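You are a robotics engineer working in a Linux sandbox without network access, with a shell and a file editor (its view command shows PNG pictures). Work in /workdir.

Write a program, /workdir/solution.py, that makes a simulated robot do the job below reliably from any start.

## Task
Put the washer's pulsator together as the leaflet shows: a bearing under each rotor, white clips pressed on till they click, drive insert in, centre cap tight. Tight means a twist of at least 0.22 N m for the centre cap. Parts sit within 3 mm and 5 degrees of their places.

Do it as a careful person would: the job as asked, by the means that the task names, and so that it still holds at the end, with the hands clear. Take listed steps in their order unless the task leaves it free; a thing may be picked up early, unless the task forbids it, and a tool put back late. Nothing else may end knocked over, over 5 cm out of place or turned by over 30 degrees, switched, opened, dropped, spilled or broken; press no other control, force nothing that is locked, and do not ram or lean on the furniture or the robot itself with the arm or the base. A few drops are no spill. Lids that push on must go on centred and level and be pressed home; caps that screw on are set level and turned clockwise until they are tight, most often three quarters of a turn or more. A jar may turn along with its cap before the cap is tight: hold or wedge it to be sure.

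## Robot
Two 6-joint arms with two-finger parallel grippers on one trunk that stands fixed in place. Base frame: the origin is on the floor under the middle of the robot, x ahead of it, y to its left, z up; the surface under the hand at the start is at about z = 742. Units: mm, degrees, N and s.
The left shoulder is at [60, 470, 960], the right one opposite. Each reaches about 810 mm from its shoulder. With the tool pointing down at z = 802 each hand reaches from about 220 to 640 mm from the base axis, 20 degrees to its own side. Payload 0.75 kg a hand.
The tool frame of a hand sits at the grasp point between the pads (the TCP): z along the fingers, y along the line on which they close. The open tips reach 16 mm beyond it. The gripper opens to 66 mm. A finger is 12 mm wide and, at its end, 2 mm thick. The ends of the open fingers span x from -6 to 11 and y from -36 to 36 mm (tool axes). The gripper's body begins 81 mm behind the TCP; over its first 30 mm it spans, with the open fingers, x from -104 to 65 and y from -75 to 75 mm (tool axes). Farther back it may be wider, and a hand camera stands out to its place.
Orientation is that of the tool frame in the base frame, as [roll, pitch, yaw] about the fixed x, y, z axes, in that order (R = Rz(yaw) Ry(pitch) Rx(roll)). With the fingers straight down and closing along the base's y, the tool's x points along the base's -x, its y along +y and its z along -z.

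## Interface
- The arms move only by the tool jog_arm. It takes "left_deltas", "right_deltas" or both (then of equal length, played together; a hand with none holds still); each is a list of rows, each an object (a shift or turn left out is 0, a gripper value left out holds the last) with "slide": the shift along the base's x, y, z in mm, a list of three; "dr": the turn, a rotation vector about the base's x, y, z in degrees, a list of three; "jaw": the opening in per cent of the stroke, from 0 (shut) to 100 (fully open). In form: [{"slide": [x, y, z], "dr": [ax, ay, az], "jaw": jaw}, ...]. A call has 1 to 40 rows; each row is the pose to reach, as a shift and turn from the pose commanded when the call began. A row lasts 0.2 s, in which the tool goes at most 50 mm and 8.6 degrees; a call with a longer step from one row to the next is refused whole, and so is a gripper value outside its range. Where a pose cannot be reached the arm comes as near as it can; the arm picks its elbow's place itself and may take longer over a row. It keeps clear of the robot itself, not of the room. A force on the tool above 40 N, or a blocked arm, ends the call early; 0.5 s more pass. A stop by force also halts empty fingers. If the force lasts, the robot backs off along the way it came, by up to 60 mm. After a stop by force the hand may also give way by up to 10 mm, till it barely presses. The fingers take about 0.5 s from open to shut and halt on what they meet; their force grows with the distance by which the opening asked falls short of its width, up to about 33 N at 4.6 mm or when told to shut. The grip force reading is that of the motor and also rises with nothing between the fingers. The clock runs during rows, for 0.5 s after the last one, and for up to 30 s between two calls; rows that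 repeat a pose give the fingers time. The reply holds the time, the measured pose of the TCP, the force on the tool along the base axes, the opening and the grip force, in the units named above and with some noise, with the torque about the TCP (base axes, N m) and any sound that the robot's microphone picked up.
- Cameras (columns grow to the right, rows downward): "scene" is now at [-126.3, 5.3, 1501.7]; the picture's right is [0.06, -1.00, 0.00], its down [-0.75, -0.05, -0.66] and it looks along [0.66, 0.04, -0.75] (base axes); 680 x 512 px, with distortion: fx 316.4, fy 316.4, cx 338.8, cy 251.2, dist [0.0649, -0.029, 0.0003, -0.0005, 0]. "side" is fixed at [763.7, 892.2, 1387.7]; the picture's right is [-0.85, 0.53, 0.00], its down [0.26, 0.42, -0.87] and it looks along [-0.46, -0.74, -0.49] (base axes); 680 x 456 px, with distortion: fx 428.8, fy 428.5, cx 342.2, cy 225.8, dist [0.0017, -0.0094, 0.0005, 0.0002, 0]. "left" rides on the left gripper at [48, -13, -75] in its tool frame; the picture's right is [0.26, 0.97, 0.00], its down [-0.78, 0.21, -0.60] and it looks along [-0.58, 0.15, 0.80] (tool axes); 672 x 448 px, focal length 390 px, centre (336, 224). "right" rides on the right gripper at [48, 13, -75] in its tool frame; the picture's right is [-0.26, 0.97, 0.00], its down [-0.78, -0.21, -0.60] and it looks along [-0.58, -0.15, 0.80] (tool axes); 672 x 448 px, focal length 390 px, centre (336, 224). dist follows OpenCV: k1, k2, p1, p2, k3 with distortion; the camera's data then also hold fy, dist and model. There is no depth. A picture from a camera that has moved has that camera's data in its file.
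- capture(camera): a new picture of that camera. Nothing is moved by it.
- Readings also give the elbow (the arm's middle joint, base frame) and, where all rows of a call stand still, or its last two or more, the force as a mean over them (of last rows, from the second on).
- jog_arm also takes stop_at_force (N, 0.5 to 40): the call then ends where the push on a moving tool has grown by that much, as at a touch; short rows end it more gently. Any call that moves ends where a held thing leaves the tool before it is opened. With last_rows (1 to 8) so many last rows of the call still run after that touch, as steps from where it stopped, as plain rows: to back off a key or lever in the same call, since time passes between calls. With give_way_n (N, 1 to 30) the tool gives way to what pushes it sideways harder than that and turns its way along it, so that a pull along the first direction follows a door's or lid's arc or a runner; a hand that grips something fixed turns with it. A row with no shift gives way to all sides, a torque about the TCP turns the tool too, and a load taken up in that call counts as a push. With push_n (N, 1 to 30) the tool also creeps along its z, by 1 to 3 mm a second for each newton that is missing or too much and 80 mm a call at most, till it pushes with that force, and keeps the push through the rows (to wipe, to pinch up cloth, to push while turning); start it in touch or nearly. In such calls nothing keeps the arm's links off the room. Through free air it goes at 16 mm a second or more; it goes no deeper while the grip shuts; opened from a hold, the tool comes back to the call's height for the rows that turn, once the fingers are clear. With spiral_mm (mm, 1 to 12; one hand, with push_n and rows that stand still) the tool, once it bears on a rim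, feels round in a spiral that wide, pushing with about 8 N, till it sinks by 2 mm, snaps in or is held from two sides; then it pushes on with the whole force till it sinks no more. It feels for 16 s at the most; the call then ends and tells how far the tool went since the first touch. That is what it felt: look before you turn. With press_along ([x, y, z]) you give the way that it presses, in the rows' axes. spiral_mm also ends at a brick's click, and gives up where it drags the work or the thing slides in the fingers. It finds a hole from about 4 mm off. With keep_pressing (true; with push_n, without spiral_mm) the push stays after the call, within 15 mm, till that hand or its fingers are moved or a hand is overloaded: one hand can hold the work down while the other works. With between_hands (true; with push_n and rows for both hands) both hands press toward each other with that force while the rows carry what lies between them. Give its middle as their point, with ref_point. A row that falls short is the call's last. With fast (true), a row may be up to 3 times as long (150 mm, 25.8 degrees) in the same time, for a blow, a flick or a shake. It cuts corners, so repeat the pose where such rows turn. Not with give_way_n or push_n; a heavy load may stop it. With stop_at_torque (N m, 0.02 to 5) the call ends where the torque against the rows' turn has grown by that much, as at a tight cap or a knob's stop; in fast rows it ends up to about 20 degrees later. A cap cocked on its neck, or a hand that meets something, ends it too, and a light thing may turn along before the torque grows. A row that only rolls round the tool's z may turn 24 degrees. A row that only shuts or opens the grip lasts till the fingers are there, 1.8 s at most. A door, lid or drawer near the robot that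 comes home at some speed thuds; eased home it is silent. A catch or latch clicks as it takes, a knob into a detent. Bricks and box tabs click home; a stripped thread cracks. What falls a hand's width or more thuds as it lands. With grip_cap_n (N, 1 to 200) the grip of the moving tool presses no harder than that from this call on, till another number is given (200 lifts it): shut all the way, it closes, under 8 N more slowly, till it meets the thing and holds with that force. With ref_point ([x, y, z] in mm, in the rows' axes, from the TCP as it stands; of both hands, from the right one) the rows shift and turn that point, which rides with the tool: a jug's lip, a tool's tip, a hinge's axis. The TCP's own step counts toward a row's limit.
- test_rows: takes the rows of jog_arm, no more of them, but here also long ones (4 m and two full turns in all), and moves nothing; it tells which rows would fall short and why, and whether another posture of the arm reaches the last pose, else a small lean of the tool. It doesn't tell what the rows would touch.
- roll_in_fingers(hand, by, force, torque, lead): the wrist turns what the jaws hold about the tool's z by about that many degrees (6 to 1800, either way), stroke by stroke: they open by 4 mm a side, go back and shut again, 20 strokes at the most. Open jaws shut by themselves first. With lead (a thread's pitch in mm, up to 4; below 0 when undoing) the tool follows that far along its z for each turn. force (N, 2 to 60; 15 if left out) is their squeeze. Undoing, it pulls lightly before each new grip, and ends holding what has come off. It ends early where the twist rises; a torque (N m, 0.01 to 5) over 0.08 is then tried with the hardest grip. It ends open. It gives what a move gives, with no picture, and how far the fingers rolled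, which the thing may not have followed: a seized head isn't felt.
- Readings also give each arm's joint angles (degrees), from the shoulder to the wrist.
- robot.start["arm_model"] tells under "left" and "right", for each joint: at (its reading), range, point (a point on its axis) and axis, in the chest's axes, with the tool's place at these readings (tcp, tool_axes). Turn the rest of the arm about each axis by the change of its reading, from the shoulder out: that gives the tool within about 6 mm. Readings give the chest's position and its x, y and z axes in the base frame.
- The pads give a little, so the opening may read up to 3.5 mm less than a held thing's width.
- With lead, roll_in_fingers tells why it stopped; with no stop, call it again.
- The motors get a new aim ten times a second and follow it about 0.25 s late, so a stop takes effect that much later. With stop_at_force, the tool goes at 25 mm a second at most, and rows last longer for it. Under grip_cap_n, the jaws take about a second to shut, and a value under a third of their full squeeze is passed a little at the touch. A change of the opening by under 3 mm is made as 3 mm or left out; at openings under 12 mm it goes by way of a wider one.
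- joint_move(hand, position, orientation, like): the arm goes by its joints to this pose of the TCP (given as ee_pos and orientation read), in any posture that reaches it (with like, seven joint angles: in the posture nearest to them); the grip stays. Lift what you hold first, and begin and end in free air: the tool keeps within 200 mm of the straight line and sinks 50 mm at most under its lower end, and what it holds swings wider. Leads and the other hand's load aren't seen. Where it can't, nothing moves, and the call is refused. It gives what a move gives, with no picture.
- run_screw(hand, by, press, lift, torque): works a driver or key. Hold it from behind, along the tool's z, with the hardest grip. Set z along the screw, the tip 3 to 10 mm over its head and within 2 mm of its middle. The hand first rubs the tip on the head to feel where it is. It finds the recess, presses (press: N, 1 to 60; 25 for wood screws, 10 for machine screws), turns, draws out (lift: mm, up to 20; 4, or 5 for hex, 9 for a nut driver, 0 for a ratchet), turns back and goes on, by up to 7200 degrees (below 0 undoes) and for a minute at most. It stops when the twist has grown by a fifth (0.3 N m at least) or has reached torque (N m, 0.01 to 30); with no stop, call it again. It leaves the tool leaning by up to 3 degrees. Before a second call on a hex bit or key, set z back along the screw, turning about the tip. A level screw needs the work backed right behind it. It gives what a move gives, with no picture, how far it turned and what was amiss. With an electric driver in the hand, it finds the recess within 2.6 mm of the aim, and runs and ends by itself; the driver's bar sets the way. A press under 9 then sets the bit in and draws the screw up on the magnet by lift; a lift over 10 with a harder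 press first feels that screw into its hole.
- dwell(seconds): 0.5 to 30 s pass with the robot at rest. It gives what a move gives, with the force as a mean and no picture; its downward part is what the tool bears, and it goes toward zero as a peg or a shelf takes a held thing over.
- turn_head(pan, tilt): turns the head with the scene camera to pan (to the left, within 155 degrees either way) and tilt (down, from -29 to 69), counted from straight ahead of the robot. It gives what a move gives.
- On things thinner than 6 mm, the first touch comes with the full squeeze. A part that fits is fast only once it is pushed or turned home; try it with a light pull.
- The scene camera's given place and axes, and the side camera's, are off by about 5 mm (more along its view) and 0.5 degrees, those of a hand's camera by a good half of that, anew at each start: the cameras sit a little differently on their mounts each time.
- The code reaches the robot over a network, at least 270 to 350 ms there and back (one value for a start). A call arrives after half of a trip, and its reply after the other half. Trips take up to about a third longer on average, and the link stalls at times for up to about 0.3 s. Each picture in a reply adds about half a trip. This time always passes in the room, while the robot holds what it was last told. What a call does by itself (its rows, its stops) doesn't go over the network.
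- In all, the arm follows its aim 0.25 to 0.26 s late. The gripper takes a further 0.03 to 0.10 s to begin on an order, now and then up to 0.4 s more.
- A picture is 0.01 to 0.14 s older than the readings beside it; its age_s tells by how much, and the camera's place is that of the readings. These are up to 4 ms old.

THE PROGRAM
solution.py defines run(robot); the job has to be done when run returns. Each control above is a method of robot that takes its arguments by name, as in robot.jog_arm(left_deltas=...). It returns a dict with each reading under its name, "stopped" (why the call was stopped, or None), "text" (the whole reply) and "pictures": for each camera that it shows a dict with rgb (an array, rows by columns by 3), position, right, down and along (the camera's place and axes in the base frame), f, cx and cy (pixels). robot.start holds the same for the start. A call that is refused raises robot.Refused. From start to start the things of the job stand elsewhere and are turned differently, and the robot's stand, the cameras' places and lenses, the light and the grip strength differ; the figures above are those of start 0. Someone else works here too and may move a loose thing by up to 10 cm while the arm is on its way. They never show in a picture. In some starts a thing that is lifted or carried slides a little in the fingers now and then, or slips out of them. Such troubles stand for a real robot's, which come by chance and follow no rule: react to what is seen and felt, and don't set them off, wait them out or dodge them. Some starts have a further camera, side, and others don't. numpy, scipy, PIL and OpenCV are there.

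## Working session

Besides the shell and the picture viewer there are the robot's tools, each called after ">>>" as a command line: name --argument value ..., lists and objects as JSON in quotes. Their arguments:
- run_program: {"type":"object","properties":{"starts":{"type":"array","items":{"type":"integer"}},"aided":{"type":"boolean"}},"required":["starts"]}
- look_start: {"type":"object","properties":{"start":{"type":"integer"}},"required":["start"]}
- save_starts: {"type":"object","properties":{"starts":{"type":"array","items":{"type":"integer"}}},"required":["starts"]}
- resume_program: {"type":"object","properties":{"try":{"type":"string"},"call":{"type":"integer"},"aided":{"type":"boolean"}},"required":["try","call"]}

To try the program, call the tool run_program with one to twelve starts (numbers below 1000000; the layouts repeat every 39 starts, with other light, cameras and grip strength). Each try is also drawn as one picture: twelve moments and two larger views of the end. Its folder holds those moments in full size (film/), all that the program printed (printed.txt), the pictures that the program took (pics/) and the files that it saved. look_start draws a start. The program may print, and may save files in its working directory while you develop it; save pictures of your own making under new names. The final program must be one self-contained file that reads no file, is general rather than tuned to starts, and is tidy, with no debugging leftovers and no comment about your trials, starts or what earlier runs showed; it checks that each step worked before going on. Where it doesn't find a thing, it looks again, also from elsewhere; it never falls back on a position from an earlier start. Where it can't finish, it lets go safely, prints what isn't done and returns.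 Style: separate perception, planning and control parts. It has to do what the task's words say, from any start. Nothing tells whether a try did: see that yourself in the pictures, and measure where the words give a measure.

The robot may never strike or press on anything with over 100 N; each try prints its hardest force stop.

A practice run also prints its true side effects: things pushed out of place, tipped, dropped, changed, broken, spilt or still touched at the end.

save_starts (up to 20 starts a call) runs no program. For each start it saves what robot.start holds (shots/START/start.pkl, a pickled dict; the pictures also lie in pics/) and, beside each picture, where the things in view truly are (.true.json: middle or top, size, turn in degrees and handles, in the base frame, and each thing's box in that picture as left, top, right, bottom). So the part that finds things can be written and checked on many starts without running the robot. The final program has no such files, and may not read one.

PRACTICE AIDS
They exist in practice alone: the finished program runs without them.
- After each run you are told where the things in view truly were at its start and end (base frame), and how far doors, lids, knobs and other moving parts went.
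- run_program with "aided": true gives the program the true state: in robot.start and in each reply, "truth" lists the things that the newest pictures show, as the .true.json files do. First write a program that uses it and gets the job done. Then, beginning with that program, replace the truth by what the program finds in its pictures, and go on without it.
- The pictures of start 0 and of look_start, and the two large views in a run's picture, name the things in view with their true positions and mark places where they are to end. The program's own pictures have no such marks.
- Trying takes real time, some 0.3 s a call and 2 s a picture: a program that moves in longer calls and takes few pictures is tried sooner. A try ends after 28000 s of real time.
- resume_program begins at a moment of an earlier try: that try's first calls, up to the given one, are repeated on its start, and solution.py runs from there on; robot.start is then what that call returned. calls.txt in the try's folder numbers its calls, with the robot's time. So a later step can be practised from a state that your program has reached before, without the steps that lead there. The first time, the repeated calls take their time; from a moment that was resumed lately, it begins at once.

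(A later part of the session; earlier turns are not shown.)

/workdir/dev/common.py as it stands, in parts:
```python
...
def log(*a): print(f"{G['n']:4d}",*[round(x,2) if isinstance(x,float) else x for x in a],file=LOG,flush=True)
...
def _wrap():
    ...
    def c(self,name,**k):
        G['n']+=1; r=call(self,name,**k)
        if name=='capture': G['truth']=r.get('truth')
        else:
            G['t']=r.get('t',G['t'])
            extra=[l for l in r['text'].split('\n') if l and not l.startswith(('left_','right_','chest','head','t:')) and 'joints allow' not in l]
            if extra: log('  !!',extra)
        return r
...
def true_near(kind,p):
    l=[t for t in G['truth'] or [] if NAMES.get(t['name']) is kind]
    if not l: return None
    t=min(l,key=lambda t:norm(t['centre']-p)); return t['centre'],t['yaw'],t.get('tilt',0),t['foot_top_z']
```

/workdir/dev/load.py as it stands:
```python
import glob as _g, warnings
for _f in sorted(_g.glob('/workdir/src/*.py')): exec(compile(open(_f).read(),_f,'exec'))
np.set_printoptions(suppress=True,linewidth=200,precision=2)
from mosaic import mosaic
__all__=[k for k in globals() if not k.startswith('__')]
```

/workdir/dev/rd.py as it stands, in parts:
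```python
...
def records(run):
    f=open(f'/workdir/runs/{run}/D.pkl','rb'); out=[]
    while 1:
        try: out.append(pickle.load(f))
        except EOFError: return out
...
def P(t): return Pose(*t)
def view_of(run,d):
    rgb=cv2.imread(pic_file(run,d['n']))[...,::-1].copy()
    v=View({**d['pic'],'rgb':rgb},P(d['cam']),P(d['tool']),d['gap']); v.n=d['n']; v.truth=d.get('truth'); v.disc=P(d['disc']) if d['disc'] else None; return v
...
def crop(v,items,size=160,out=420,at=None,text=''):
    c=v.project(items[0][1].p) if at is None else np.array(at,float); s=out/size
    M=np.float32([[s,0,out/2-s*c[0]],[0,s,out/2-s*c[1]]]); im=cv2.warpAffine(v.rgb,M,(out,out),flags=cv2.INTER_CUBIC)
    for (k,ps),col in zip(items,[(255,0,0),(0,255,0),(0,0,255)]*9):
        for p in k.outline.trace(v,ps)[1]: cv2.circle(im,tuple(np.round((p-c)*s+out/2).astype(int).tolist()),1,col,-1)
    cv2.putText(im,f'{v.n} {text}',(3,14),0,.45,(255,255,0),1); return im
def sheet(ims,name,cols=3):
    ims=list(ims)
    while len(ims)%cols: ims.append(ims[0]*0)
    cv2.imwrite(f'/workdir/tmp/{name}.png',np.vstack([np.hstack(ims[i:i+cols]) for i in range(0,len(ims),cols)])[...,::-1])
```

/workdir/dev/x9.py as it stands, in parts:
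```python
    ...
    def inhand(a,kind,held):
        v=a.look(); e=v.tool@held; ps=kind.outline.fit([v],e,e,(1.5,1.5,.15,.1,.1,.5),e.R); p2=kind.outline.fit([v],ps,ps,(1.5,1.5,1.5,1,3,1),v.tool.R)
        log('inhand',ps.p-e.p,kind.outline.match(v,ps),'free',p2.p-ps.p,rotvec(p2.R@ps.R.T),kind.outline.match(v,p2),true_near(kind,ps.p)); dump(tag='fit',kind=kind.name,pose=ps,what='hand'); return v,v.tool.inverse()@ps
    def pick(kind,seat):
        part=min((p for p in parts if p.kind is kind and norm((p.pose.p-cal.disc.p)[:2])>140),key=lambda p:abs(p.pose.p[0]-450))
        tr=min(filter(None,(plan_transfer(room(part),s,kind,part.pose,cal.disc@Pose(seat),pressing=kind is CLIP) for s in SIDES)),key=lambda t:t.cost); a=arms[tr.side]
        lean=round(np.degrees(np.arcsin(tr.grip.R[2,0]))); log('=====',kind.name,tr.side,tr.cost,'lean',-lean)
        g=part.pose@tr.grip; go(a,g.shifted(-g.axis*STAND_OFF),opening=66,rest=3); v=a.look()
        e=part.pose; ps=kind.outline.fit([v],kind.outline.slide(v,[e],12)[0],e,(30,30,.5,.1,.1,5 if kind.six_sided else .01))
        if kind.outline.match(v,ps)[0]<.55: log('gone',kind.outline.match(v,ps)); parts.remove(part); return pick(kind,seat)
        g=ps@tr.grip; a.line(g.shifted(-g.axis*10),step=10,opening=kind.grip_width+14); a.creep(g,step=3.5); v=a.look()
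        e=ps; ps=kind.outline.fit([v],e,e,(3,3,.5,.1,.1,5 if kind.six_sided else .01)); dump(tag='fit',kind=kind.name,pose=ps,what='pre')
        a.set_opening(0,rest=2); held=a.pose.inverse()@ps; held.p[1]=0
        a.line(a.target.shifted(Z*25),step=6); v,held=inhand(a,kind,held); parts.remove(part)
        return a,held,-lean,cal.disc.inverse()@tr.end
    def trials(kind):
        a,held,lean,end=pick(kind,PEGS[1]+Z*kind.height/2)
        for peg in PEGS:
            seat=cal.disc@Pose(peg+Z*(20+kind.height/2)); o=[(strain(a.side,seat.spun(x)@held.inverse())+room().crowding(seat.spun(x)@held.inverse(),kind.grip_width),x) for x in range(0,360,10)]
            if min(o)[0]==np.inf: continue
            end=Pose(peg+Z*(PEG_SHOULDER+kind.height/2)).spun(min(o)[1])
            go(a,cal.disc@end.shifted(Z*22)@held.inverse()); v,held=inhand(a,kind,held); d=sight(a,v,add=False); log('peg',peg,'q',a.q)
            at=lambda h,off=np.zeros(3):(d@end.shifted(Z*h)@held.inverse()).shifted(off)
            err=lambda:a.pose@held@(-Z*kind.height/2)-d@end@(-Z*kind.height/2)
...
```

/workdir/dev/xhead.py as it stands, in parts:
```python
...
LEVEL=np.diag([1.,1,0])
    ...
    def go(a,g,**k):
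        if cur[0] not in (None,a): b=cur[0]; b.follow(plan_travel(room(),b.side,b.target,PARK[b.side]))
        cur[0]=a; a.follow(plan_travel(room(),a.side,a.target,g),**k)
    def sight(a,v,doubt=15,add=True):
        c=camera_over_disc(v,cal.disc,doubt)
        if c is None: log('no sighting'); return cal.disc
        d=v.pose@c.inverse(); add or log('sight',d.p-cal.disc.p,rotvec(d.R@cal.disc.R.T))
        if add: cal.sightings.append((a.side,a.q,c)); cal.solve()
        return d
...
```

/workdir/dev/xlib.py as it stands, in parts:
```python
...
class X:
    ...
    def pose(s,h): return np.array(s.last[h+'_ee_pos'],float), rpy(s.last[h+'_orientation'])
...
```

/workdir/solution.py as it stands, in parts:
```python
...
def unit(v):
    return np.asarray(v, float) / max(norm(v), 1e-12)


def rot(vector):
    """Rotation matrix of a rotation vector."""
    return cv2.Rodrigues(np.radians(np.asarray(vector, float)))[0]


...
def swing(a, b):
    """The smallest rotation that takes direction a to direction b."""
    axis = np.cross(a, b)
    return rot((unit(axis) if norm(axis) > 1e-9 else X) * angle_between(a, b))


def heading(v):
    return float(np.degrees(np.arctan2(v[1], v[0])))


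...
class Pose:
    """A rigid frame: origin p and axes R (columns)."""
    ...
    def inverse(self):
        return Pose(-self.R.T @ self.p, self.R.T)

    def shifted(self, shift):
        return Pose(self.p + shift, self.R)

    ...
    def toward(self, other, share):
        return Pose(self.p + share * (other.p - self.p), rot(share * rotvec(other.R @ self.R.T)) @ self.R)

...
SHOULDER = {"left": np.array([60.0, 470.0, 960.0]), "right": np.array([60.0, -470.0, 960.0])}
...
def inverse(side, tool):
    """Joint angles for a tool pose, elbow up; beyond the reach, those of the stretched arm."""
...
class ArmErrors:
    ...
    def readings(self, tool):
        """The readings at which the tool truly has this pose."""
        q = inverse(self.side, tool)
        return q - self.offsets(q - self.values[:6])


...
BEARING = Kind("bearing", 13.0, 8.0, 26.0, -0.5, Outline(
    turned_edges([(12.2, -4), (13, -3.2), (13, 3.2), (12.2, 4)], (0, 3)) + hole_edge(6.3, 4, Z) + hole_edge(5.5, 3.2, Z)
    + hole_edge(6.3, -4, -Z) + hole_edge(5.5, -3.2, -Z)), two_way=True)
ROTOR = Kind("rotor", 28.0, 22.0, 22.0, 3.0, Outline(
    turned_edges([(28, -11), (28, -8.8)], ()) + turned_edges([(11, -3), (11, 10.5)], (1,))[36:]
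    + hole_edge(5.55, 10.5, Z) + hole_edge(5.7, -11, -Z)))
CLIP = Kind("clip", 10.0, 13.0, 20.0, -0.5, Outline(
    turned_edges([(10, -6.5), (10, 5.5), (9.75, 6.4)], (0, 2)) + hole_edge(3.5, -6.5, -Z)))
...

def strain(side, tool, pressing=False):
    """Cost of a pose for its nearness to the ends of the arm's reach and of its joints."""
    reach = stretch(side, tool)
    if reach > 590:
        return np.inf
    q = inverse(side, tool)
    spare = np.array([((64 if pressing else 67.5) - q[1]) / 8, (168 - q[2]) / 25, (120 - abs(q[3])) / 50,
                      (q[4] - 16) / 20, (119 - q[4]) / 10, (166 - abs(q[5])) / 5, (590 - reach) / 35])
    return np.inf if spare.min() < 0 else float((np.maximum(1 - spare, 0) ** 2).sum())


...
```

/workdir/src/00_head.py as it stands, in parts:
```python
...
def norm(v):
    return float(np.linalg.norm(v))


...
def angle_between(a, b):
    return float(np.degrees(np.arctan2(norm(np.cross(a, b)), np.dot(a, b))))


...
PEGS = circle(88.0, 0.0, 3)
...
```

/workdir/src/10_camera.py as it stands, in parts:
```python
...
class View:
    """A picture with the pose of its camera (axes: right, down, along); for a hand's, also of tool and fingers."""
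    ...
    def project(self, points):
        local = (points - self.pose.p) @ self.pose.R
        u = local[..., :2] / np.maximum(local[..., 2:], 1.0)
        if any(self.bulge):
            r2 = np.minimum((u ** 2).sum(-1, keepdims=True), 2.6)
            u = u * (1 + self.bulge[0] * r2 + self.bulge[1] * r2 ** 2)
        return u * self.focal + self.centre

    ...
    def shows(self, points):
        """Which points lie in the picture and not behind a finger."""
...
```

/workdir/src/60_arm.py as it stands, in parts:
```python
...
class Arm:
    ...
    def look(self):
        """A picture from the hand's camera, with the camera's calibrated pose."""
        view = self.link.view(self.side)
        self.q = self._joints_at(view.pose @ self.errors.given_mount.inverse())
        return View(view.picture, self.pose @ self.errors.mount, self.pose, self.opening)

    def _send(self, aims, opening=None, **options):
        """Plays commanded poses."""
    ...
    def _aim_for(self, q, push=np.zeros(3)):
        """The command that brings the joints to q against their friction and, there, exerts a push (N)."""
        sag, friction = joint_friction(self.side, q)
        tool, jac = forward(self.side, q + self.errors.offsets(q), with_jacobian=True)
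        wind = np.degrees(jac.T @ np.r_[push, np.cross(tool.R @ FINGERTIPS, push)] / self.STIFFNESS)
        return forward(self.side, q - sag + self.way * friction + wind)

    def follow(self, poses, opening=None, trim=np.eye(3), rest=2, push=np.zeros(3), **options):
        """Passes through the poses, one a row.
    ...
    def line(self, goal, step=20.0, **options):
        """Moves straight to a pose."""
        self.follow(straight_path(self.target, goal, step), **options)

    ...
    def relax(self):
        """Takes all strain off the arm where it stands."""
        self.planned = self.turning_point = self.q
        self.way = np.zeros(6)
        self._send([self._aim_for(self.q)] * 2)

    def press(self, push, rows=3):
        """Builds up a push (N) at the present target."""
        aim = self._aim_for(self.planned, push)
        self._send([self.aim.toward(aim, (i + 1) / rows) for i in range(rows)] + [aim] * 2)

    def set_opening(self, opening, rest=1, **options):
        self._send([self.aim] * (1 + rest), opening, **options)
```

View /workdir/tmp/a.png

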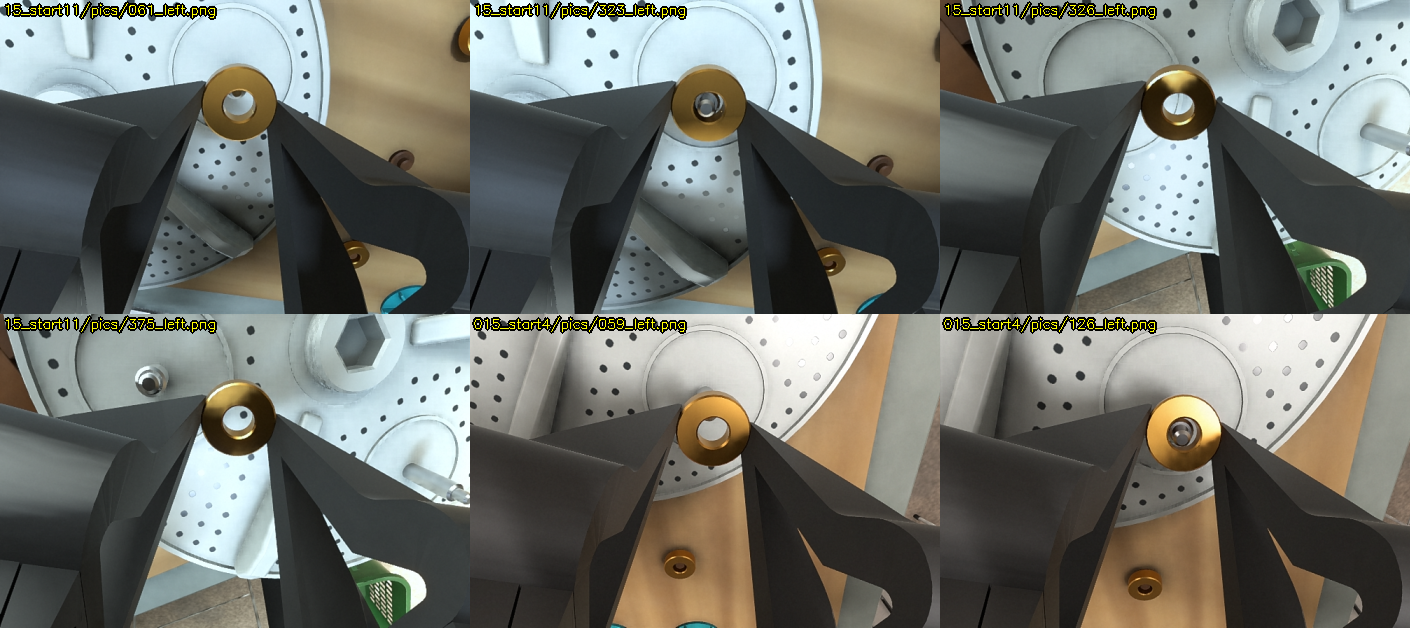

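```bash
cd /workdir && sed -i "s/'chest','head','t:'))/'chest','head','t:','stops so far'))/" dev/common.py; grep -A900 "centre cap" runs/015_start4/log.txt | grep -v "stops so\|sight" | tr -s ' ' | cut -c1-150 | tail -n 42; ls tmp | tr '\n' ' '; cd dev; python - <<'E'
from rd import *
ims=[]
for run in ('014_start11','014_start4','015_start4'):
    R=records(run); c=[]
    for d in R:
        if d['tag']!='look' or d['n']>250 or not d['disc']: continue
        v=View({**d['pic'],'rgb':np.zeros((448,672,3),np.uint8)},P(d['cam']),P(d['tool']),d['gap'])
        for k,peg in enumerate(PEGS):
            p=P(d['disc'])@(peg+Z*25); s=p-v.pose.p
            if v.shows(np.array([p+Z*12,p-Z*12])).all() and not(run=='015_start4' and k==1): c.append((norm(s)/np.sin(np.radians(angle_between(s,-Z))),d['n'],k,p,d))
    c.sort(key=lambda t:t[:3]); last=[]
    for sc,n,k,p,d in c[:8:4]:
        v=view_of(run,d); ims.append(crop(v,[],size=60*390/norm(p-v.pose.p),at=v.project(p),out=400))
sheet(ims,'a',3)
E
```

```text
 694 turn 1555.0 miss [-1.08 -1.16 0.42] [-0.32 -0.27 1.67] F [5.48 3.65 0.76] T [-0.15 0.34 0.5 ] gap 51.6
 694 ([490.0, 15.0, 797.0], -119.0, 0, [782.0, 813.0]) [-104.0]
 696 turn 1557.5 miss [-1.13 -1.12 0.38] [-0.71 -0.58 2.11] F [5.58 3.75 0.97] T [-0.1 0.5 0.65] gap 51.4
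 696 ([490.0, 15.0, 797.0], -119.0, 0, [782.0, 813.0]) [-104.0]
 698 turn 1560.0 miss [-1.4 -1.47 0.51] [-0.73 -0.62 2.04] F [ 0.42 -1.62 1.29] T [0.09 0.13 0.62] gap 51.6
 698 ([490.0, 15.0, 797.0], -119.0, 0, [782.0, 813.0]) [-104.0]
 700 turn 1562.5 miss [-1.18 -1.53 0.91] [-0.81 -0.29 2.36] F [2.7 0.54 2.26] T [-0.2 0.33 0.75] gap 51.6
 700 ([490.0, 15.0, 797.0], -119.0, 0, [782.0, 813.0]) [-104.0]
 702 turn 1565.0 miss [-1.36 -1.54 1.01] [-0.73 -0.44 1.96] F [-0.41 -2.27 2.54] T [-0.04 0.64 0.72] gap 51.6
 702 ([490.0, 15.0, 797.0], -119.0, 0, [782.0, 813.0]) [-104.0]
 704 turn 1567.5 miss [-1.58 -1.44 0.81] [-0.84 -0.71 2.43] F [2.17 0.17 1.67] T [-0.07 0.34 0.74] gap 52.1
 704 ([490.0, 15.0, 797.0], -119.0, 0, [782.0, 813.0]) [-104.0]
 706 turn 1570.0 miss [-1.56 -0.81 1.04] [-0.84 -0.54 2.39] F [3.23 1.81 1.23] T [-0.12 0.32 0.72] gap 52.3
 706 ([490.0, 15.0, 797.0], -119.0, 0, [782.0, 813.0]) [-104.0]
 708 turn 1572.5 miss [-2.17 -1.29 0.88] [-0.86 -0.71 2.55] F [2.74 1.75 0.42] T [0.03 0.19 0.7 ] gap 52.6
 708 ([490.0, 15.0, 797.0], -119.0, 0, [782.0, 813.0]) [-104.0]
 710 turn 1575.0 miss [-2.64 -1.66 0.84] [-1.13 -0.3 2.1 ] F [-3.18 -4.48 3.4 ] T [0.1 0.06 0.53] gap 52.3
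 710 ([490.0, 15.0, 797.0], -119.0, 0, [782.0, 813.0]) [-104.0]
 711 1575.0 [0.41 0.27 0.5 0.65 0.62 0.75 0.72 0.74 0.72 0.7 0.53] [ -2.32 -2.54 -12.18] ([490.0, 15.0, 797.0], -119.0, 0, [782.0, 813.0])
 717 turn 1585.0 miss [-1.1 -2.37 0.24] [-0.48 -0.45 1.2 ] F [4.95 2.43 1.29] T [-0.09 0.35 0.44] gap 51.6
 717 ([490.0, 15.0, 797.0], -119.0, 0, [782.0, 813.0]) [-104.0]
 719 turn 1587.5 miss [-1.04 -1.85 0.25] [-0.51 -0.31 1.42] F [3.3 1.65 1.41] T [-0.08 0.07 0.27] gap 51.6
 719 ([491.0, 15.0, 797.0], -119.0, 0, [782.0, 813.0]) [-104.0]
 721 turn 1590.0 miss [-0.96 -0.91 0.1 ] [-0.36 -0.33 1.63] F [5.61 3.6 0.42] T [-0.09 0.32 0.49] gap 51.6
 721 ([490.0, 15.0, 797.0], -119.0, 0, [782.0, 813.0]) [-104.0]
 723 turn 1592.5 miss [-1.14 -1.33 0.3 ] [-0.37 -0.66 2.01] F [3.99 2.37 1.03] T [-0.03 0.17 0.58] gap 51.4
 723 ([491.0, 15.0, 797.0], -119.0, 0, [782.0, 813.0]) [-104.0]
 725 turn 1595.0 miss [-1.14 -1.25 0.64] [-0.72 -0.46 2.46] F [4.13 2.37 1.33] T [-0.16 0.48 0.78] gap 51.4
 725 ([491.0, 15.0, 797.0], -119.0, 0, [782.0, 813.0]) [-104.0]
 727 turn 1597.5 miss [-1.19 -1.74 0.78] [-0.81 -0.6 2.8 ] F [4.24 1.73 1.58] T [-0.15 0.45 0.81] gap 51.4
 727 ([491.0, 15.0, 797.0], -119.0, 0, [782.0, 813.0]) [-104.0]
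 729 turn 1600.0 miss [-1.29 -1.61 0.6 ] [-0.7 -0.49 1.93] F [ 2.66 -0.34 2.72] T [0.01 0.66 0.81] gap 51.6
 729 ([491.0, 15.0, 797.0], -119.0, 0, [782.0, 813.0]) [-104.0]
 731 turn 1602.5 miss [-1.54 -2.12 0.77] [-0.97 -0.83 2.58] F [ 2.38 -0.45 2.54] T [-0.05 0.63 0.98] gap 51.8
 731 ([491.0, 15.0, 797.0], -119.0, 0, [782.0, 813.0]) [-104.0]
 733 turn 1605.0 miss [-1.57 -1.75 0.92] [-1.13 -0.66 2.67] F [3.14 1.64 1.46] T [-0.1 0.38 0.79] gap 52.1
 733 ([491.0, 15.0, 797.0], -119.0, 0, [782.0, 813.0]) [-104.0]
 735 turn 1607.5 miss [-1.68 -1.04 0.83] [-1.06 -0.66 2.6 ] F [2.55 1.17 1.45] T [0. 0.41 0.83] gap 52.6
 735 ([491.0, 15.0, 797.0], -119.0, 0, [782.0, 813.0]) [-104.0]
 737 turn 1610.0 miss [-2.69 -1.75 0.28] [-0.95 -0.01 1.92] F [-1.06 -1.24 2.83] T [-0.15 0.12 0.47] gap 52.1
 737 ([491.0, 15.0, 797.0], -119.0, 0, [782.0, 813.0]) [-104.0]
 738 1610.0 [0.44 0.27 0.49 0.58 0.78 0.81 0.81 0.98 0.79 0.83 0.47] [ -2.49 -2.58 -12.53] ([491.0, 15.0, 797.0], -119.0, 0, [782.0, 813.0])
V.pkl a.png b.png fing.pkl m.png m2.png p.png 
```

View /workdir/tmp/a.png

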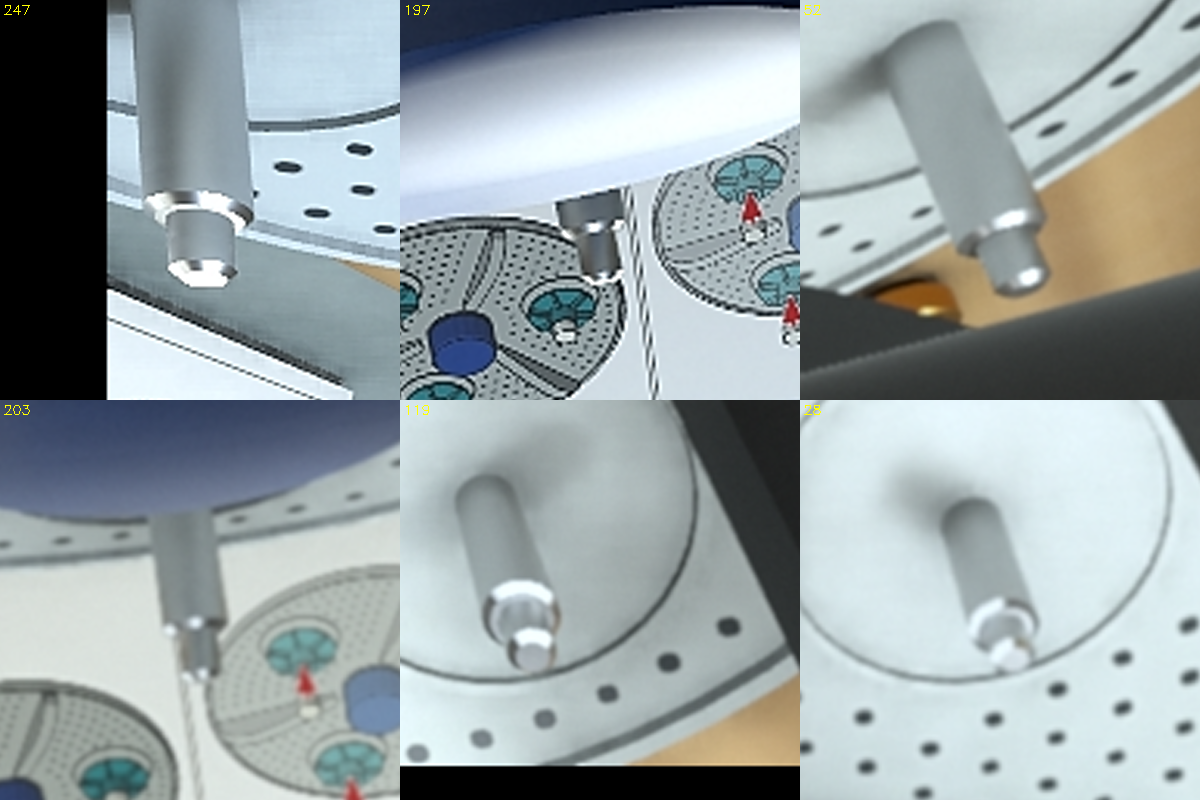

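View /workdir/start0/pics/000_scene.png

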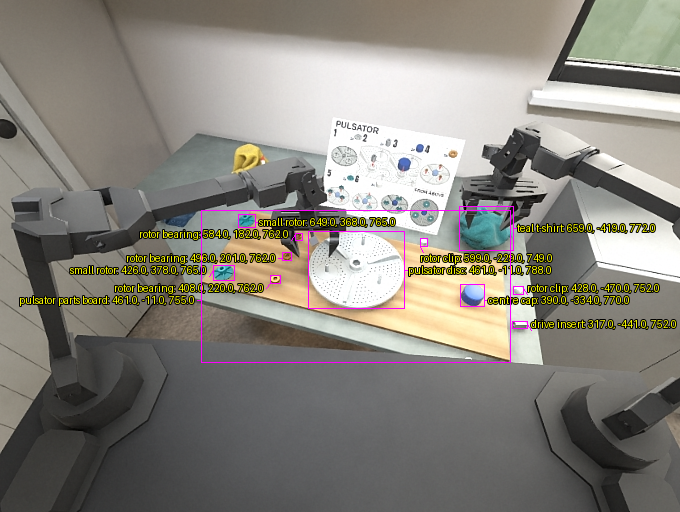

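```bash
cd /workdir && grep '!!' runs/015_start4/log.txt | grep -v "\['stops so far: 1'\]" | cut -c1-200 | tail -n 4
python - <<'E'
s=open('src/60_arm.py').read()
a=s.index("    def press(self, push"); b=s.index("    def set_opening")
s=s[:a]+'''    def press(self, pose, push, rows=3):
        """Builds up a push (N) at a pose where the tool is held up, with the joints ready to follow it."""
        self.planned = self.turning_point = self.errors.readings(pose)
        self.way = np.tanh((self.errors.readings(pose.shifted(unit(push))) - self.planned) / 0.015)
        aim = self._aim_for(self.planned, push)
        self._send([self.aim.toward(aim, (i + 1) / rows) for i in range(rows)] + [aim] * 2)

'''+s[b:]
open('src/60_arm.py','w').write(s)
x=open('dev/x9.py').read()
open('dev/xpick.py','w').write(x[:x.index("    def trials(")].replace("pressing=kind is CLIP","pressing=False"))
E
cat > dev/x10.py <<'E'
    def trial(kind,k,mouth,seat,release=False,top=30):
        peg=PEGS[k]; a,held,lean,end=pick(kind,peg+Z*(seat+kind.height/2)); end=Pose(peg+Z*kind.height/2,end.R)
        go(a,cal.disc@end.shifted(Z*52)@held.inverse()); v,held=inhand(a,kind,held); d=sight(a,v,add=False); log('peg',k,'q',a.q)
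        at=lambda h:d@end.shifted(Z*h)@held.inverse(); Rr=rot(Z*heading(d@peg-SHOULDER[a.side]))
        err=lambda:(a.pose@held@(-Z*kind.height/2)-d@peg)@Rr
        def show(tag): log(tag,err(),'F',(a.force@Rr).round(0))
        for h in np.arange(49,seat-4,-3):
            a.follow([at(h)],trim=np.eye(3) if h>mouth+2 else LEVEL if h>mouth-1 else None)
            if h<mouth+4: show(f'down {h}')
            if err()[2]-h>3.5 and h<mouth: break
        if release:
            a.relax(); a.set_opening(kind.grip_width+9,rest=3); a.look(); log('released',true_near(kind,d@peg)); a.set_opening(0,rest=2); log(a.opening)
        f=3; n=0
        while f<=top and n<22 and a.opening>10:
            z=err()[2]; a.press(at(z),-Z*f); show(f'press {f}'); n+=1
            if z-err()[2]<1: f+=3
            if err()[2]<seat+1.5 and z-err()[2]<1 and kind is not CLIP: break
        v,held=inhand(a,kind,held); a.relax(); a.set_opening(kind.grip_width+9,rest=2); a.line(a.target.shifted(Z*45),step=8); v=a.look(); log('left',true_near(kind,d@peg)); cal.disc=sight(a,v,add=False); cal.disc=Pose(cal.disc.p,swing(cal.disc.axis,Z)@cal.disc.R)
    for args in ((BEARING,1,30,0,True),(BEARING,2,30,0),(BEARING,0,30,0),(ROTOR,2,30,8,True),(ROTOR,1,30,8),(ROTOR,0,30,8),(CLIP,2,36,30),(CLIP,0,36,30),(CLIP,1,36,30)):
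        try: trial(*args)
        except ValueError: log('no plan',args[0].name,args[1])
        except Trouble as e:
            log('TROUBLE',e); a=cur[0]; a.set_opening(66); a.line(a.pose.shifted(Z*60))
E
cat src/*.py dev/common.py dev/xhead.py dev/xpick.py dev/x10.py > solution.py
```

```text
  55   !! ['the left tool went since the first touch: [2.4, -0.3, -1.1]']
  78   !! ['the left tool went since the first touch: [-1.0, -2.3, -1.3]']
 104   !! ['stops so far: 1', 'stopped in row 5 (left hand): the arm was blocked; the commanded pose is now the measured one']
```

>>> run_program --starts '[29,11]' --aided true

```text
start 29: the program ran to its end; ended at 574 s after 294 calls; force stops 2, the hardest at 40 N; side effects: none; picture: runs/016_start29/film.png
truly, at the start (base frame, mm): rotor bearing middle [310.0, 239.0, 765.0], turned -84.0 degrees; small rotor middle [447.0, 454.0, 768.0], turned 46.0 degrees; rotor bearing middle [399.0, 248.0, 765.0], turned -84.0 degrees; small rotor middle [249.0, 436.0, 768.0], turned -152.0 degrees; rotor bearing middle [488.0, 258.0, 765.0], turned -84.0 degrees; small rotor middle [573.0, 281.0, 766.0], turned -174.0 degrees; drive insert middle [587.0, -145.0, 771.0], turned 136.0 degrees; rotor clip middle [497.0, -393.0, 755.0], turned 174.0 degrees; rotor clip middle [512.0, -151.0, 763.0], turned 30.0 degrees; rotor clip middle [608.0, -193.0, 763.0], turned -98.0 degrees; centre cap middle [327.0, -366.0, 772.0], turned 175.0 degrees; pulsator disc middle [433.0, 36.0, 790.0], turned -84.0 degrees; pulsator parts board middle [433.0, 36.0, 758.0], turned -84.0 degrees
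truly, at the end (base frame, mm): rotor bearing middle [520.0, 43.0, 810.0], turned 108.0 degrees; small rotor middle [394.0, -44.0, 809.0], turned 80.0 degrees; small rotor middle [382.0, 108.0, 803.0], turned -86.0 degrees; small rotor middle [574.0, 281.0, 766.0], turned -174.0 degrees; drive insert middle [586.0, -146.0, 771.0], turned 136.0 degrees; rotor clip middle [497.0, -393.0, 755.0], turned 174.0 degrees; rotor clip middle [392.0, -47.0, 827.0], turned 98.0 degrees; rotor clip middle [520.0, 43.0, 821.0], turned -101.0 degrees; centre cap middle [327.0, -366.0, 772.0], turned 175.0 degrees; pulsator disc middle [432.0, 35.0, 790.0], turned -85.0 degrees; pulsator parts board middle [432.0, 36.0, 758.0], turned -84.0 degrees; pulsator leaflet middle [761.0, 67.0, 878.0], turned -77.0 degrees; teal t-shirt middle [749.0, -289.0, 774.0], its own corners (two of the hem, then the upper outer ends) [[802.0, -268.0, 746.0], [796.0, -331.0, 746.0], [768.0, -388.0, 747.0], [703.0, -278.0, 746.0]], the middle of its top edge [760.0, -343.0, 772.0], 21% lying open

start 11: the program ran to its end; ended at 727 s after 360 calls; force stops 1, the hardest at 46 N; side effects: none; picture: runs/016_start11/film.png
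truly, at the start (base frame, mm): rotor bearing middle [358.0, 274.0, 758.0], turned -86.0 degrees; small rotor middle [385.0, 386.0, 761.0], turned -101.0 degrees; rotor bearing middle [448.0, 280.0, 758.0], turned -86.0 degrees; small rotor middle [480.0, 442.0, 761.0], turned -91.0 degrees; rotor bearing middle [538.0, 286.0, 758.0], turned -86.0 degrees; small rotor middle [590.0, 385.0, 761.0], turned 55.0 degrees; drive insert middle [526.0, -297.0, 764.0], turned -72.0 degrees; rotor clip middle [556.0, -181.0, 757.0], turned 84.0 degrees; rotor clip middle [564.0, -95.0, 757.0], turned -9.0 degrees; rotor clip middle [310.0, -147.0, 745.0], turned 59.0 degrees; centre cap middle [610.0, -287.0, 766.0], turned 65.0 degrees; pulsator disc middle [473.0, 66.0, 783.0], turned -86.0 degrees; pulsator parts board middle [473.0, 66.0, 751.0], turned -86.0 degrees
truly, at the end (base frame, mm): rotor bearing middle [560.0, 73.0, 801.0], turned 77.0 degrees; small rotor middle [424.0, 141.0, 795.0], turned 14.0 degrees; rotor bearing middle [424.0, 141.0, 780.0], turned -30.0 degrees; small rotor middle [433.0, -12.0, 801.0], turned 101.0 degrees; rotor bearing middle [433.0, -12.0, 786.0], turned 5.0 degrees; small rotor middle [559.0, 71.0, 815.0], turned 94.0 degrees; drive insert middle [525.0, -297.0, 764.0], turned -72.0 degrees; rotor clip middle [431.0, -20.0, 819.0], turned 178.0 degrees; rotor clip middle [555.0, 54.0, 786.0], turned 32.0 degrees; rotor clip middle [315.0, -152.0, 745.0], turned 59.0 degrees; centre cap middle [610.0, -287.0, 766.0], turned 65.0 degrees; pulsator disc middle [473.0, 67.0, 783.0], turned -86.0 degrees; pulsator parts board middle [472.0, 67.0, 751.0], turned -86.0 degrees; pulsator leaflet middle [773.0, 81.0, 871.0], turned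 -93.0 degrees
```

```bash
cd /workdir && cat runs/016_start29/log.txt | tr -s ' ' | sed 's/\.0\([],]\)/\1/g' | cut -c1-170 | head -150
```

```text
 17 [431.06 35.51 782.51] [-0.12 0.02 0.2 0.22 0.01 -1.01 0.21 -0.13 -0.48 -0.73 -0.93 -0.15 -0.15 -0.03]
 32 [433.81 38.44 782.71] [-0.51 -0.23 -0.01 2.24 -0.68 1.1 0.24 -0.14 -4.98 1.04 1.11 -0.15 -0.05 -0.03]
 32 true disc [433. 36. 785.]
 32 ===== bearing left 0.0 lean -10
 43 inhand [ 0.23 -0.21 0.02] [0.71] free [ 0.02 -0.02 0.02] [-0.44 -0.85 0. ] [0.71] ([488, 260, 789], -83, 0, [785, 793])
 45 inhand [-0.14 -0.17 -0.02] [0.83] free [ 0.16 0.07 -0.52] [ 0.34 -1.33 0.01] [0.84] ([382, 105, 838], -30, 0, [834, 842])
 45 sight [-1. -0.04 -0.12] [ 0.05 0.21 -0.04]
 45 peg 1 q [-44.87 37.9 73.56 -8.25 74.64 -47.32]
 52 down 31 [-0.31 -0.68 31.19] F [ 2. -0. 2.]
 53 down 28 [-0.37 -0.6 30.61] F [-5. -0. 6.]
 54 down 25 [ 0.03 -0.47 30.11] F [-9. -1. 9.]
 57 released ([380, 107, 816], -30, 0, [812, 820])
 58 24.9
 59 press 3 [-0.54 -0.27 29.93] F [ 1. -1. 5.]
 60 press 6 [-0.46 -0.34 29.93] F [-2. -0. 10.]
 61 press 9 [-0.37 -0.12 29.33] F [-2. -1. 13.]
 62 press 12 [-0.37 -0.12 29.12] F [ 3. -0. 15.]
 63 press 15 [-0.23 0.02 26.42] F [ 5. -0. 17.]
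 64 press 15 [-0.25 0.09 25.5 ] F [ 5. -0. 19.]
 65 press 18 [-0.17 0.04 24.6 ] F [ 1. -0. 19.]
 66 press 21 [-0.1 -0.13 22.39] F [ 4. -1. 21.]
 67 press 21 [-0.19 -0.06 19.8 ] F [ 4. -1. 21.]
 68 press 21 [-0.34 -0.2 17.9 ] F [ 1. -1. 21.]
 69 press 21 [-0.21 -0.05 16.39] F [ 4. -0. 21.]
 70 press 21 [-0.14 0.02 15.6 ] F [ 4. -0. 21.]
 71 press 24 [-0.65 -0.15 11.02] F [ 4. -0. 21.]
 72 press 24 [-0.58 -0.22 6.02] F [ 6. -0. 20.]
 73 press 24 [-0.74 -0.22 1.32] F [ 5. -0. 21.]
 74 press 24 [-0.66 -0.43 -0.98] F [ 3. -0. 23.]
 75 press 24 [-0.59 -0.49 -1.08] F [ 2. -0. 26.]
 76 inhand [0.71 0.44 0.01] [0.31] free [-0.36 -0.4 2.77] [ 0.91 -4.08 0.06] [0.48] ([380, 108, 789], -37, 3, [785, 794])
 80 left ([380, 108, 789], -37, 3, [785, 794])
 80 sight [-1.45 0.5 -0.05] [ 0.03 0.22 -0.1 ]
 80 ===== bearing left 0.02 lean -15
 90 inhand [ 0.28 -0.19 0.05] [0.78] free [ 0.12 -0.17 0.1 ] [-4.08 -3.87 0.05] [0.76] ([399, 250, 786], -84, 0, [782, 790])
 92 inhand [-0.01 0.04 0.02] [0.85] free [-0.1 0.22 -0.02] [4.54 1.69 0.02] [0.82] ([396, -44, 840], 76, 0, [836, 844])
 92 sight [ 1.28 -0.72 0.24] [-0.17 0.14 0.03]
 92 peg 2 q [ -55.08 48.81 53.37 -5.74 63.59 -158.44]
 99 down 31 [ 0.79 0.73 32.06] F [1. 0. 2.]
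 100 down 28 [ 0.88 0.68 29.89] F [2. 0. 4.]
 101 down 25 [ 1.4 0.2 28.13] F [ 4. 0. 10.]
 102 down 22 [ 1.92 0.16 27.95] F [ 4. 1. 12.]
 103 press 3 [ 2.01 -0.12 27.26] F [11. 0. 11.]
 104 press 6 [ 1.57 -0.21 27.14] F [12. 0. 11.]
 105 press 9 [-0.51 -0.37 26.02] F [13. 1. 12.]
 106 press 9 [-0.58 -0.45 25.92] F [11. 0. 10.]
 107 press 12 [-1.26 -0.24 24.91] F [ 8. 0. 12.]
 108 press 12 [-1.26 -0.24 24.91] F [10. 0. 12.]
 109 press 15 [-2.19 -0.31 23.48] F [10. 1. 14.]
 110 press 15 [-4.61 0.31 19.44] F [ 3. 1. 14.]
 111 !! ['stopped in row 5 (left hand): the held thing left the tool; the commanded pose is now the measured one']
 111 TROUBLE the left arm stopped: stopped in row 5 (left hand): the held thing left the tool; the commanded pose is now the measured one
 113 ===== bearing left 0.05 lean -20
 123 inhand [ 0.66 -0.26 0.06] [0.79] free [-0.18 -0.25 1.21] [-1.08 -2.73 0. ] [0.8] ([309, 240, 791], -83, 1, [787, 795])
 125 inhand [ 0.06 -0. 0.04] [0.83] free [0.05 0.02 0.92] [0.18 1.11 0.01] [0.83] ([519, 45, 841], 107, 0, [837, 845])
 125 sight [ 1.82 -0.47 -0.08] [-0.07 0.05 1.85]
 125 peg 0 q [-45.41 48.01 56.77 8.55 56.51 155.91]
 132 down 31 [ 2.08 0.61 34.3 ] F [ 1. -1. 3.]
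 133 down 28 [ 1.59 1.11 30.71] F [ 2. -0. 2.]
 134 down 25 [ 1.88 1.23 29.53] F [ 5. -1. 8.]
 135 press 3 [ 0.61 1.65 29.59] F [-4. 0. 7.]
 136 press 6 [ 0.54 1.58 29.59] F [ 4. -0. 11.]
 137 press 9 [ 0.31 1.52 29.48] F [ 4. 1. 14.]
 138 press 12 [-1.01 -0.27 27.83] F [ 8. -1. 11.]
 139 press 12 [-1. -0.27 27.82] F [10. -1. 10.]
 140 press 15 [-1.07 -0.34 27.32] F [ 8. -1. 12.]
 141 press 18 [-1.23 -0.61 27.12] F [17. -0. 14.]
 142 !! ['stopped in row 5 (left hand): the held thing left the tool; the commanded pose is now the measured one']
 142 TROUBLE the left arm stopped: stopped in row 5 (left hand): the held thing left the tool; the commanded pose is now the measured one
 144 ===== rotor left 0.04 lean -15
 155 inhand [-0.02 0.25 0.06] [0.9] free [ 0. -0.01 0.09] [-0.07 0.35 0.11] [0.9] ([445, 454, 792], 46, 0, [780, 803])
 157 inhand [ 0.01 0.15 -0.06] [0.79] free [-0.02 0.05 -0.23] [-0.45 0.21 -0.02] [0.8] ([396, -43, 848], 75, 0, [836, 859])
 157 sight [ 2.06 -1.39 0.26] [-0.04 0.09 -0.58]
 157 peg 2 q [ -55.08 47.48 53.99 -5.32 63.62 -157.72]
 164 down 31 [ 1.17 0.75 34.81] F [-7. -0. 5.]
 165 down 28 [ 2.55 0.79 34.54] F [-2. 0. 7.]
 168 released ([399, -45, 827], 75, 7, [812, 842])
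 169 21.0
 170 press 3 [ 4.15 1. 38.68] F [8. 1. 8.]
 171 press 6 [ 1.2 1.28 37.8 ] F [2. 1. 7.]
 172 press 9 [-0.65 1.42 36.86] F [-3. 1. 10.]
 173 press 12 [-0.58 1.35 36.76] F [ 8. 1. 17.]
 174 press 15 [-1.14 1.1 35.76] F [ 3. 1. 15.]
 175 press 18 [-2.17 0.74 33.35] F [12. 0. 19.]
 176 press 18 [-2.66 0.8 32.14] F [12. 1. 19.]
 177 press 18 [-3.48 0.72 30.63] F [13. 1. 19.]
 178 press 18 [-3.49 0.72 30.54] F [ 9. 0. 18.]
 179 press 21 [-5.41 0.93 27.18] F [ 3. 1. 18.]
 180 press 21 [-5.33 0.88 27.08] F [ 7. 1. 20.]
 181 press 24 [-5.22 0.89 26.4 ] F [12. 1. 30.]
 182 press 27 [-5.29 0.8 26.2 ] F [10. 1. 25.]
 183 press 30 [-5.45 0.76 26.1 ] F [12. 0. 26.]
 184 inhand [ 1.07 -0.52 -0.02] [0.21] free [ 0.45 -1. 0.26] [-1.68 0.46 0. ] [0.24] ([395, -40, 824], 73, 14, [804, 844])
 188 left ([397, -43, 825], 73, 11, [807, 844])
 188 sight [ 1.85 -0.67 0.3 ] [-0.12 0.05 -0.68]
 188 ===== rotor left 0.01 lean -15
 198 inhand [ 0.19 -0.17 0.02] [0.87] free [-0.01 0.03 0.12] [-0.57 0.11 -0.06] [0.86] ([246, 437, 793], -152, 1, [782, 805])
 200 inhand [-0.05 0.1 -0.02] [0.81] free [-0.01 0. -0.02] [-0. -0.3 -0.03] [0.8] ([383, 106, 847], -85, 1, [836, 859])
 200 sight [-1.8 0.07 -0.42] [ 0.07 0.06 -0.15]
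 200 peg 1 q [-41.44 32.29 82.06 -16.77 66.71 -78.96]
 207 down 31 [-1.12 -1.05 30.05] F [-7. -0. 2.]
 208 down 28 [-0.71 -0.59 26.85] F [-6. -1. 2.]
 209 down 25 [ 0.07 -0.48 24.45] F [-5. -1. 2.]
 210 down 22 [ 0.67 -0.3 23.34] F [-2. 1. 3.]
 211 down 19 [ 1.31 -0.39 21.34] F [-1. 0. 3.]
 212 down 16 [ 1.3 -0.01 18.34] F [1. 0. 3.]
 213 down 13 [ 1.15 -0.01 15.83] F [-1. -0. 3.]
 214 down 10 [ 1.37 0.03 11.43] F [-1. 0. 3.]
 215 down 7 [ 1.29 0.08 10.53] F [-2. 1. 8.]
 216 press 3 [ 1.33 0.04 10.15] F [-3. 1. 11.]
 217 press 6 [ 1.36 0.12 10.06] F [ 1. 1. 14.]
 218 press 9 [ 1.36 0.14 10.06] F [ 0. 0. 15.]
 219 press 12 [1.58 0.17 9.95] F [ 3. -0. 18.]
 220 press 15 [1.41 0.16 9.96] F [ 4. -0. 16.]
 221 press 18 [1.43 0.16 9.66] F [ 6. 1. 19.]
 222 press 21 [1.41 0.1 8.96] F [ 6. -0. 19.]
 223 inhand [-0.03 0.06 0.07] [0.87] free [-0.01 -0.05 0.28] [0.5 0.22 0.02] [0.87] ([382, 107, 803], -85, 0, [792, 815])
 227 left ([382, 107, 803], -85, 0, [792, 815])
 227 no sighting
 227 no plan rotor 0
 227 ===== clip right 0.0 lean -10
 238 inhand [-0.02 0.43 0.04] [0.84] free [ 0.03 -0.13 0.48] [-0.52 -0.23 -0.01] [0.84] ([514, -149, 790], 30, 0, [784, 797])
 240 inhand [0.15 0.06 0.03] [0.7] free [ 0.55 -0.26 1.58] [-0.36 1.58 0. ] [0.74] ([395, -45, 849], 96, 0, [842, 855])
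 240 sight [ 0.21 -0.47 -0.17] [-0.12 -0.08 -0.12]
 240 peg 2 q [ 54.39 37.06 74.24 -8.07 60.62 -150.38]
 245 down 37 [ 5.16 -2.89 48.69] F [-4. -3. 18.]
 246 down 34 [ 5.56 -3.35 47.33] F [ 0. -3. 24.]
 247 press 3 [ 3.52 -3.08 47.27] F [ 3. -1. 15.]
 248 press 6 [ 2.25 -2.86 47.23] F [ 6. -2. 15.]
 249 press 9 [ 1.84 -2.95 46.85] F [11. -2. 20.]
 250 press 12 [-1.33 -1.82 42.51] F [ 5. -1. 16.]
 251 press 12 [-2.77 -1.16 38.16] F [ 5. -1. 17.]
 252 press 12 [-3.13 -0.86 33.76] F [ 4. -1. 18.]
 253 press 12 [-2.93 -1.13 32.86] F [ 2. -1. 27.]
 254 press 15 [-2.77 -1.15 32.77] F [-1. -0. 29.]
 255 press 18 [-2.79 -1.07 32.78] F [ 2. -0. 30.]
 256 press 21 [-2.94 -1.07 32.77] F [ 2. -1. 31.]
 257 press 24 [-3.03 -1.1 32.67] F [ 0. -1. 32.]
 258 press 27 [-3.26 -1.14 32.58] F [ 7. -1. 35.]
 259 !! ['stopped in row 2 (right hand): the force on the tool passed its limit at 40 N (the readings are from after the stop); the commanded pose is now the measured one
 259 TROUBLE the right arm stopped: stopped in row 2 (right hand): the force on the tool passed its limit at 40 N (the readings are from after the stop); the commanded po
 261 ===== clip right 0.69 lean -40
 272 inhand [-0.2 0.09 0.01] [0.85] free [-0.01 -0.08 0.09] [-0.73 0.22 0.01] [0.85] ([604, -193, 781], -97, 1, [775, 788])
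 274 inhand [-0.13 -0.1 0.02] [0.84] free [ 0.02 -0.15 0.23] [-1.68 0.52 0. ] [0.81] ([520, 44, 847], -104, 0, [841, 854])
 274 sight [ 0.4 0.75 -0.11] [ 0. -0.11 -0.76]
 274 peg 0 q [ 44.63 52.37 55.15 20.35 37.1 143.53]
 279 down 37 [-0.48 0.58 34.37] F [-9. 1. 2.]
 280 down 34 [ 0.54 0.83 34.34] F [-5. 1. 2.]
 281 down 31 [ 1.34 0.73 34.81] F [-4. -0. 4.]
 282 press 3 [ 1.31 0.84 34.37] F [-1. 0. 7.]
```

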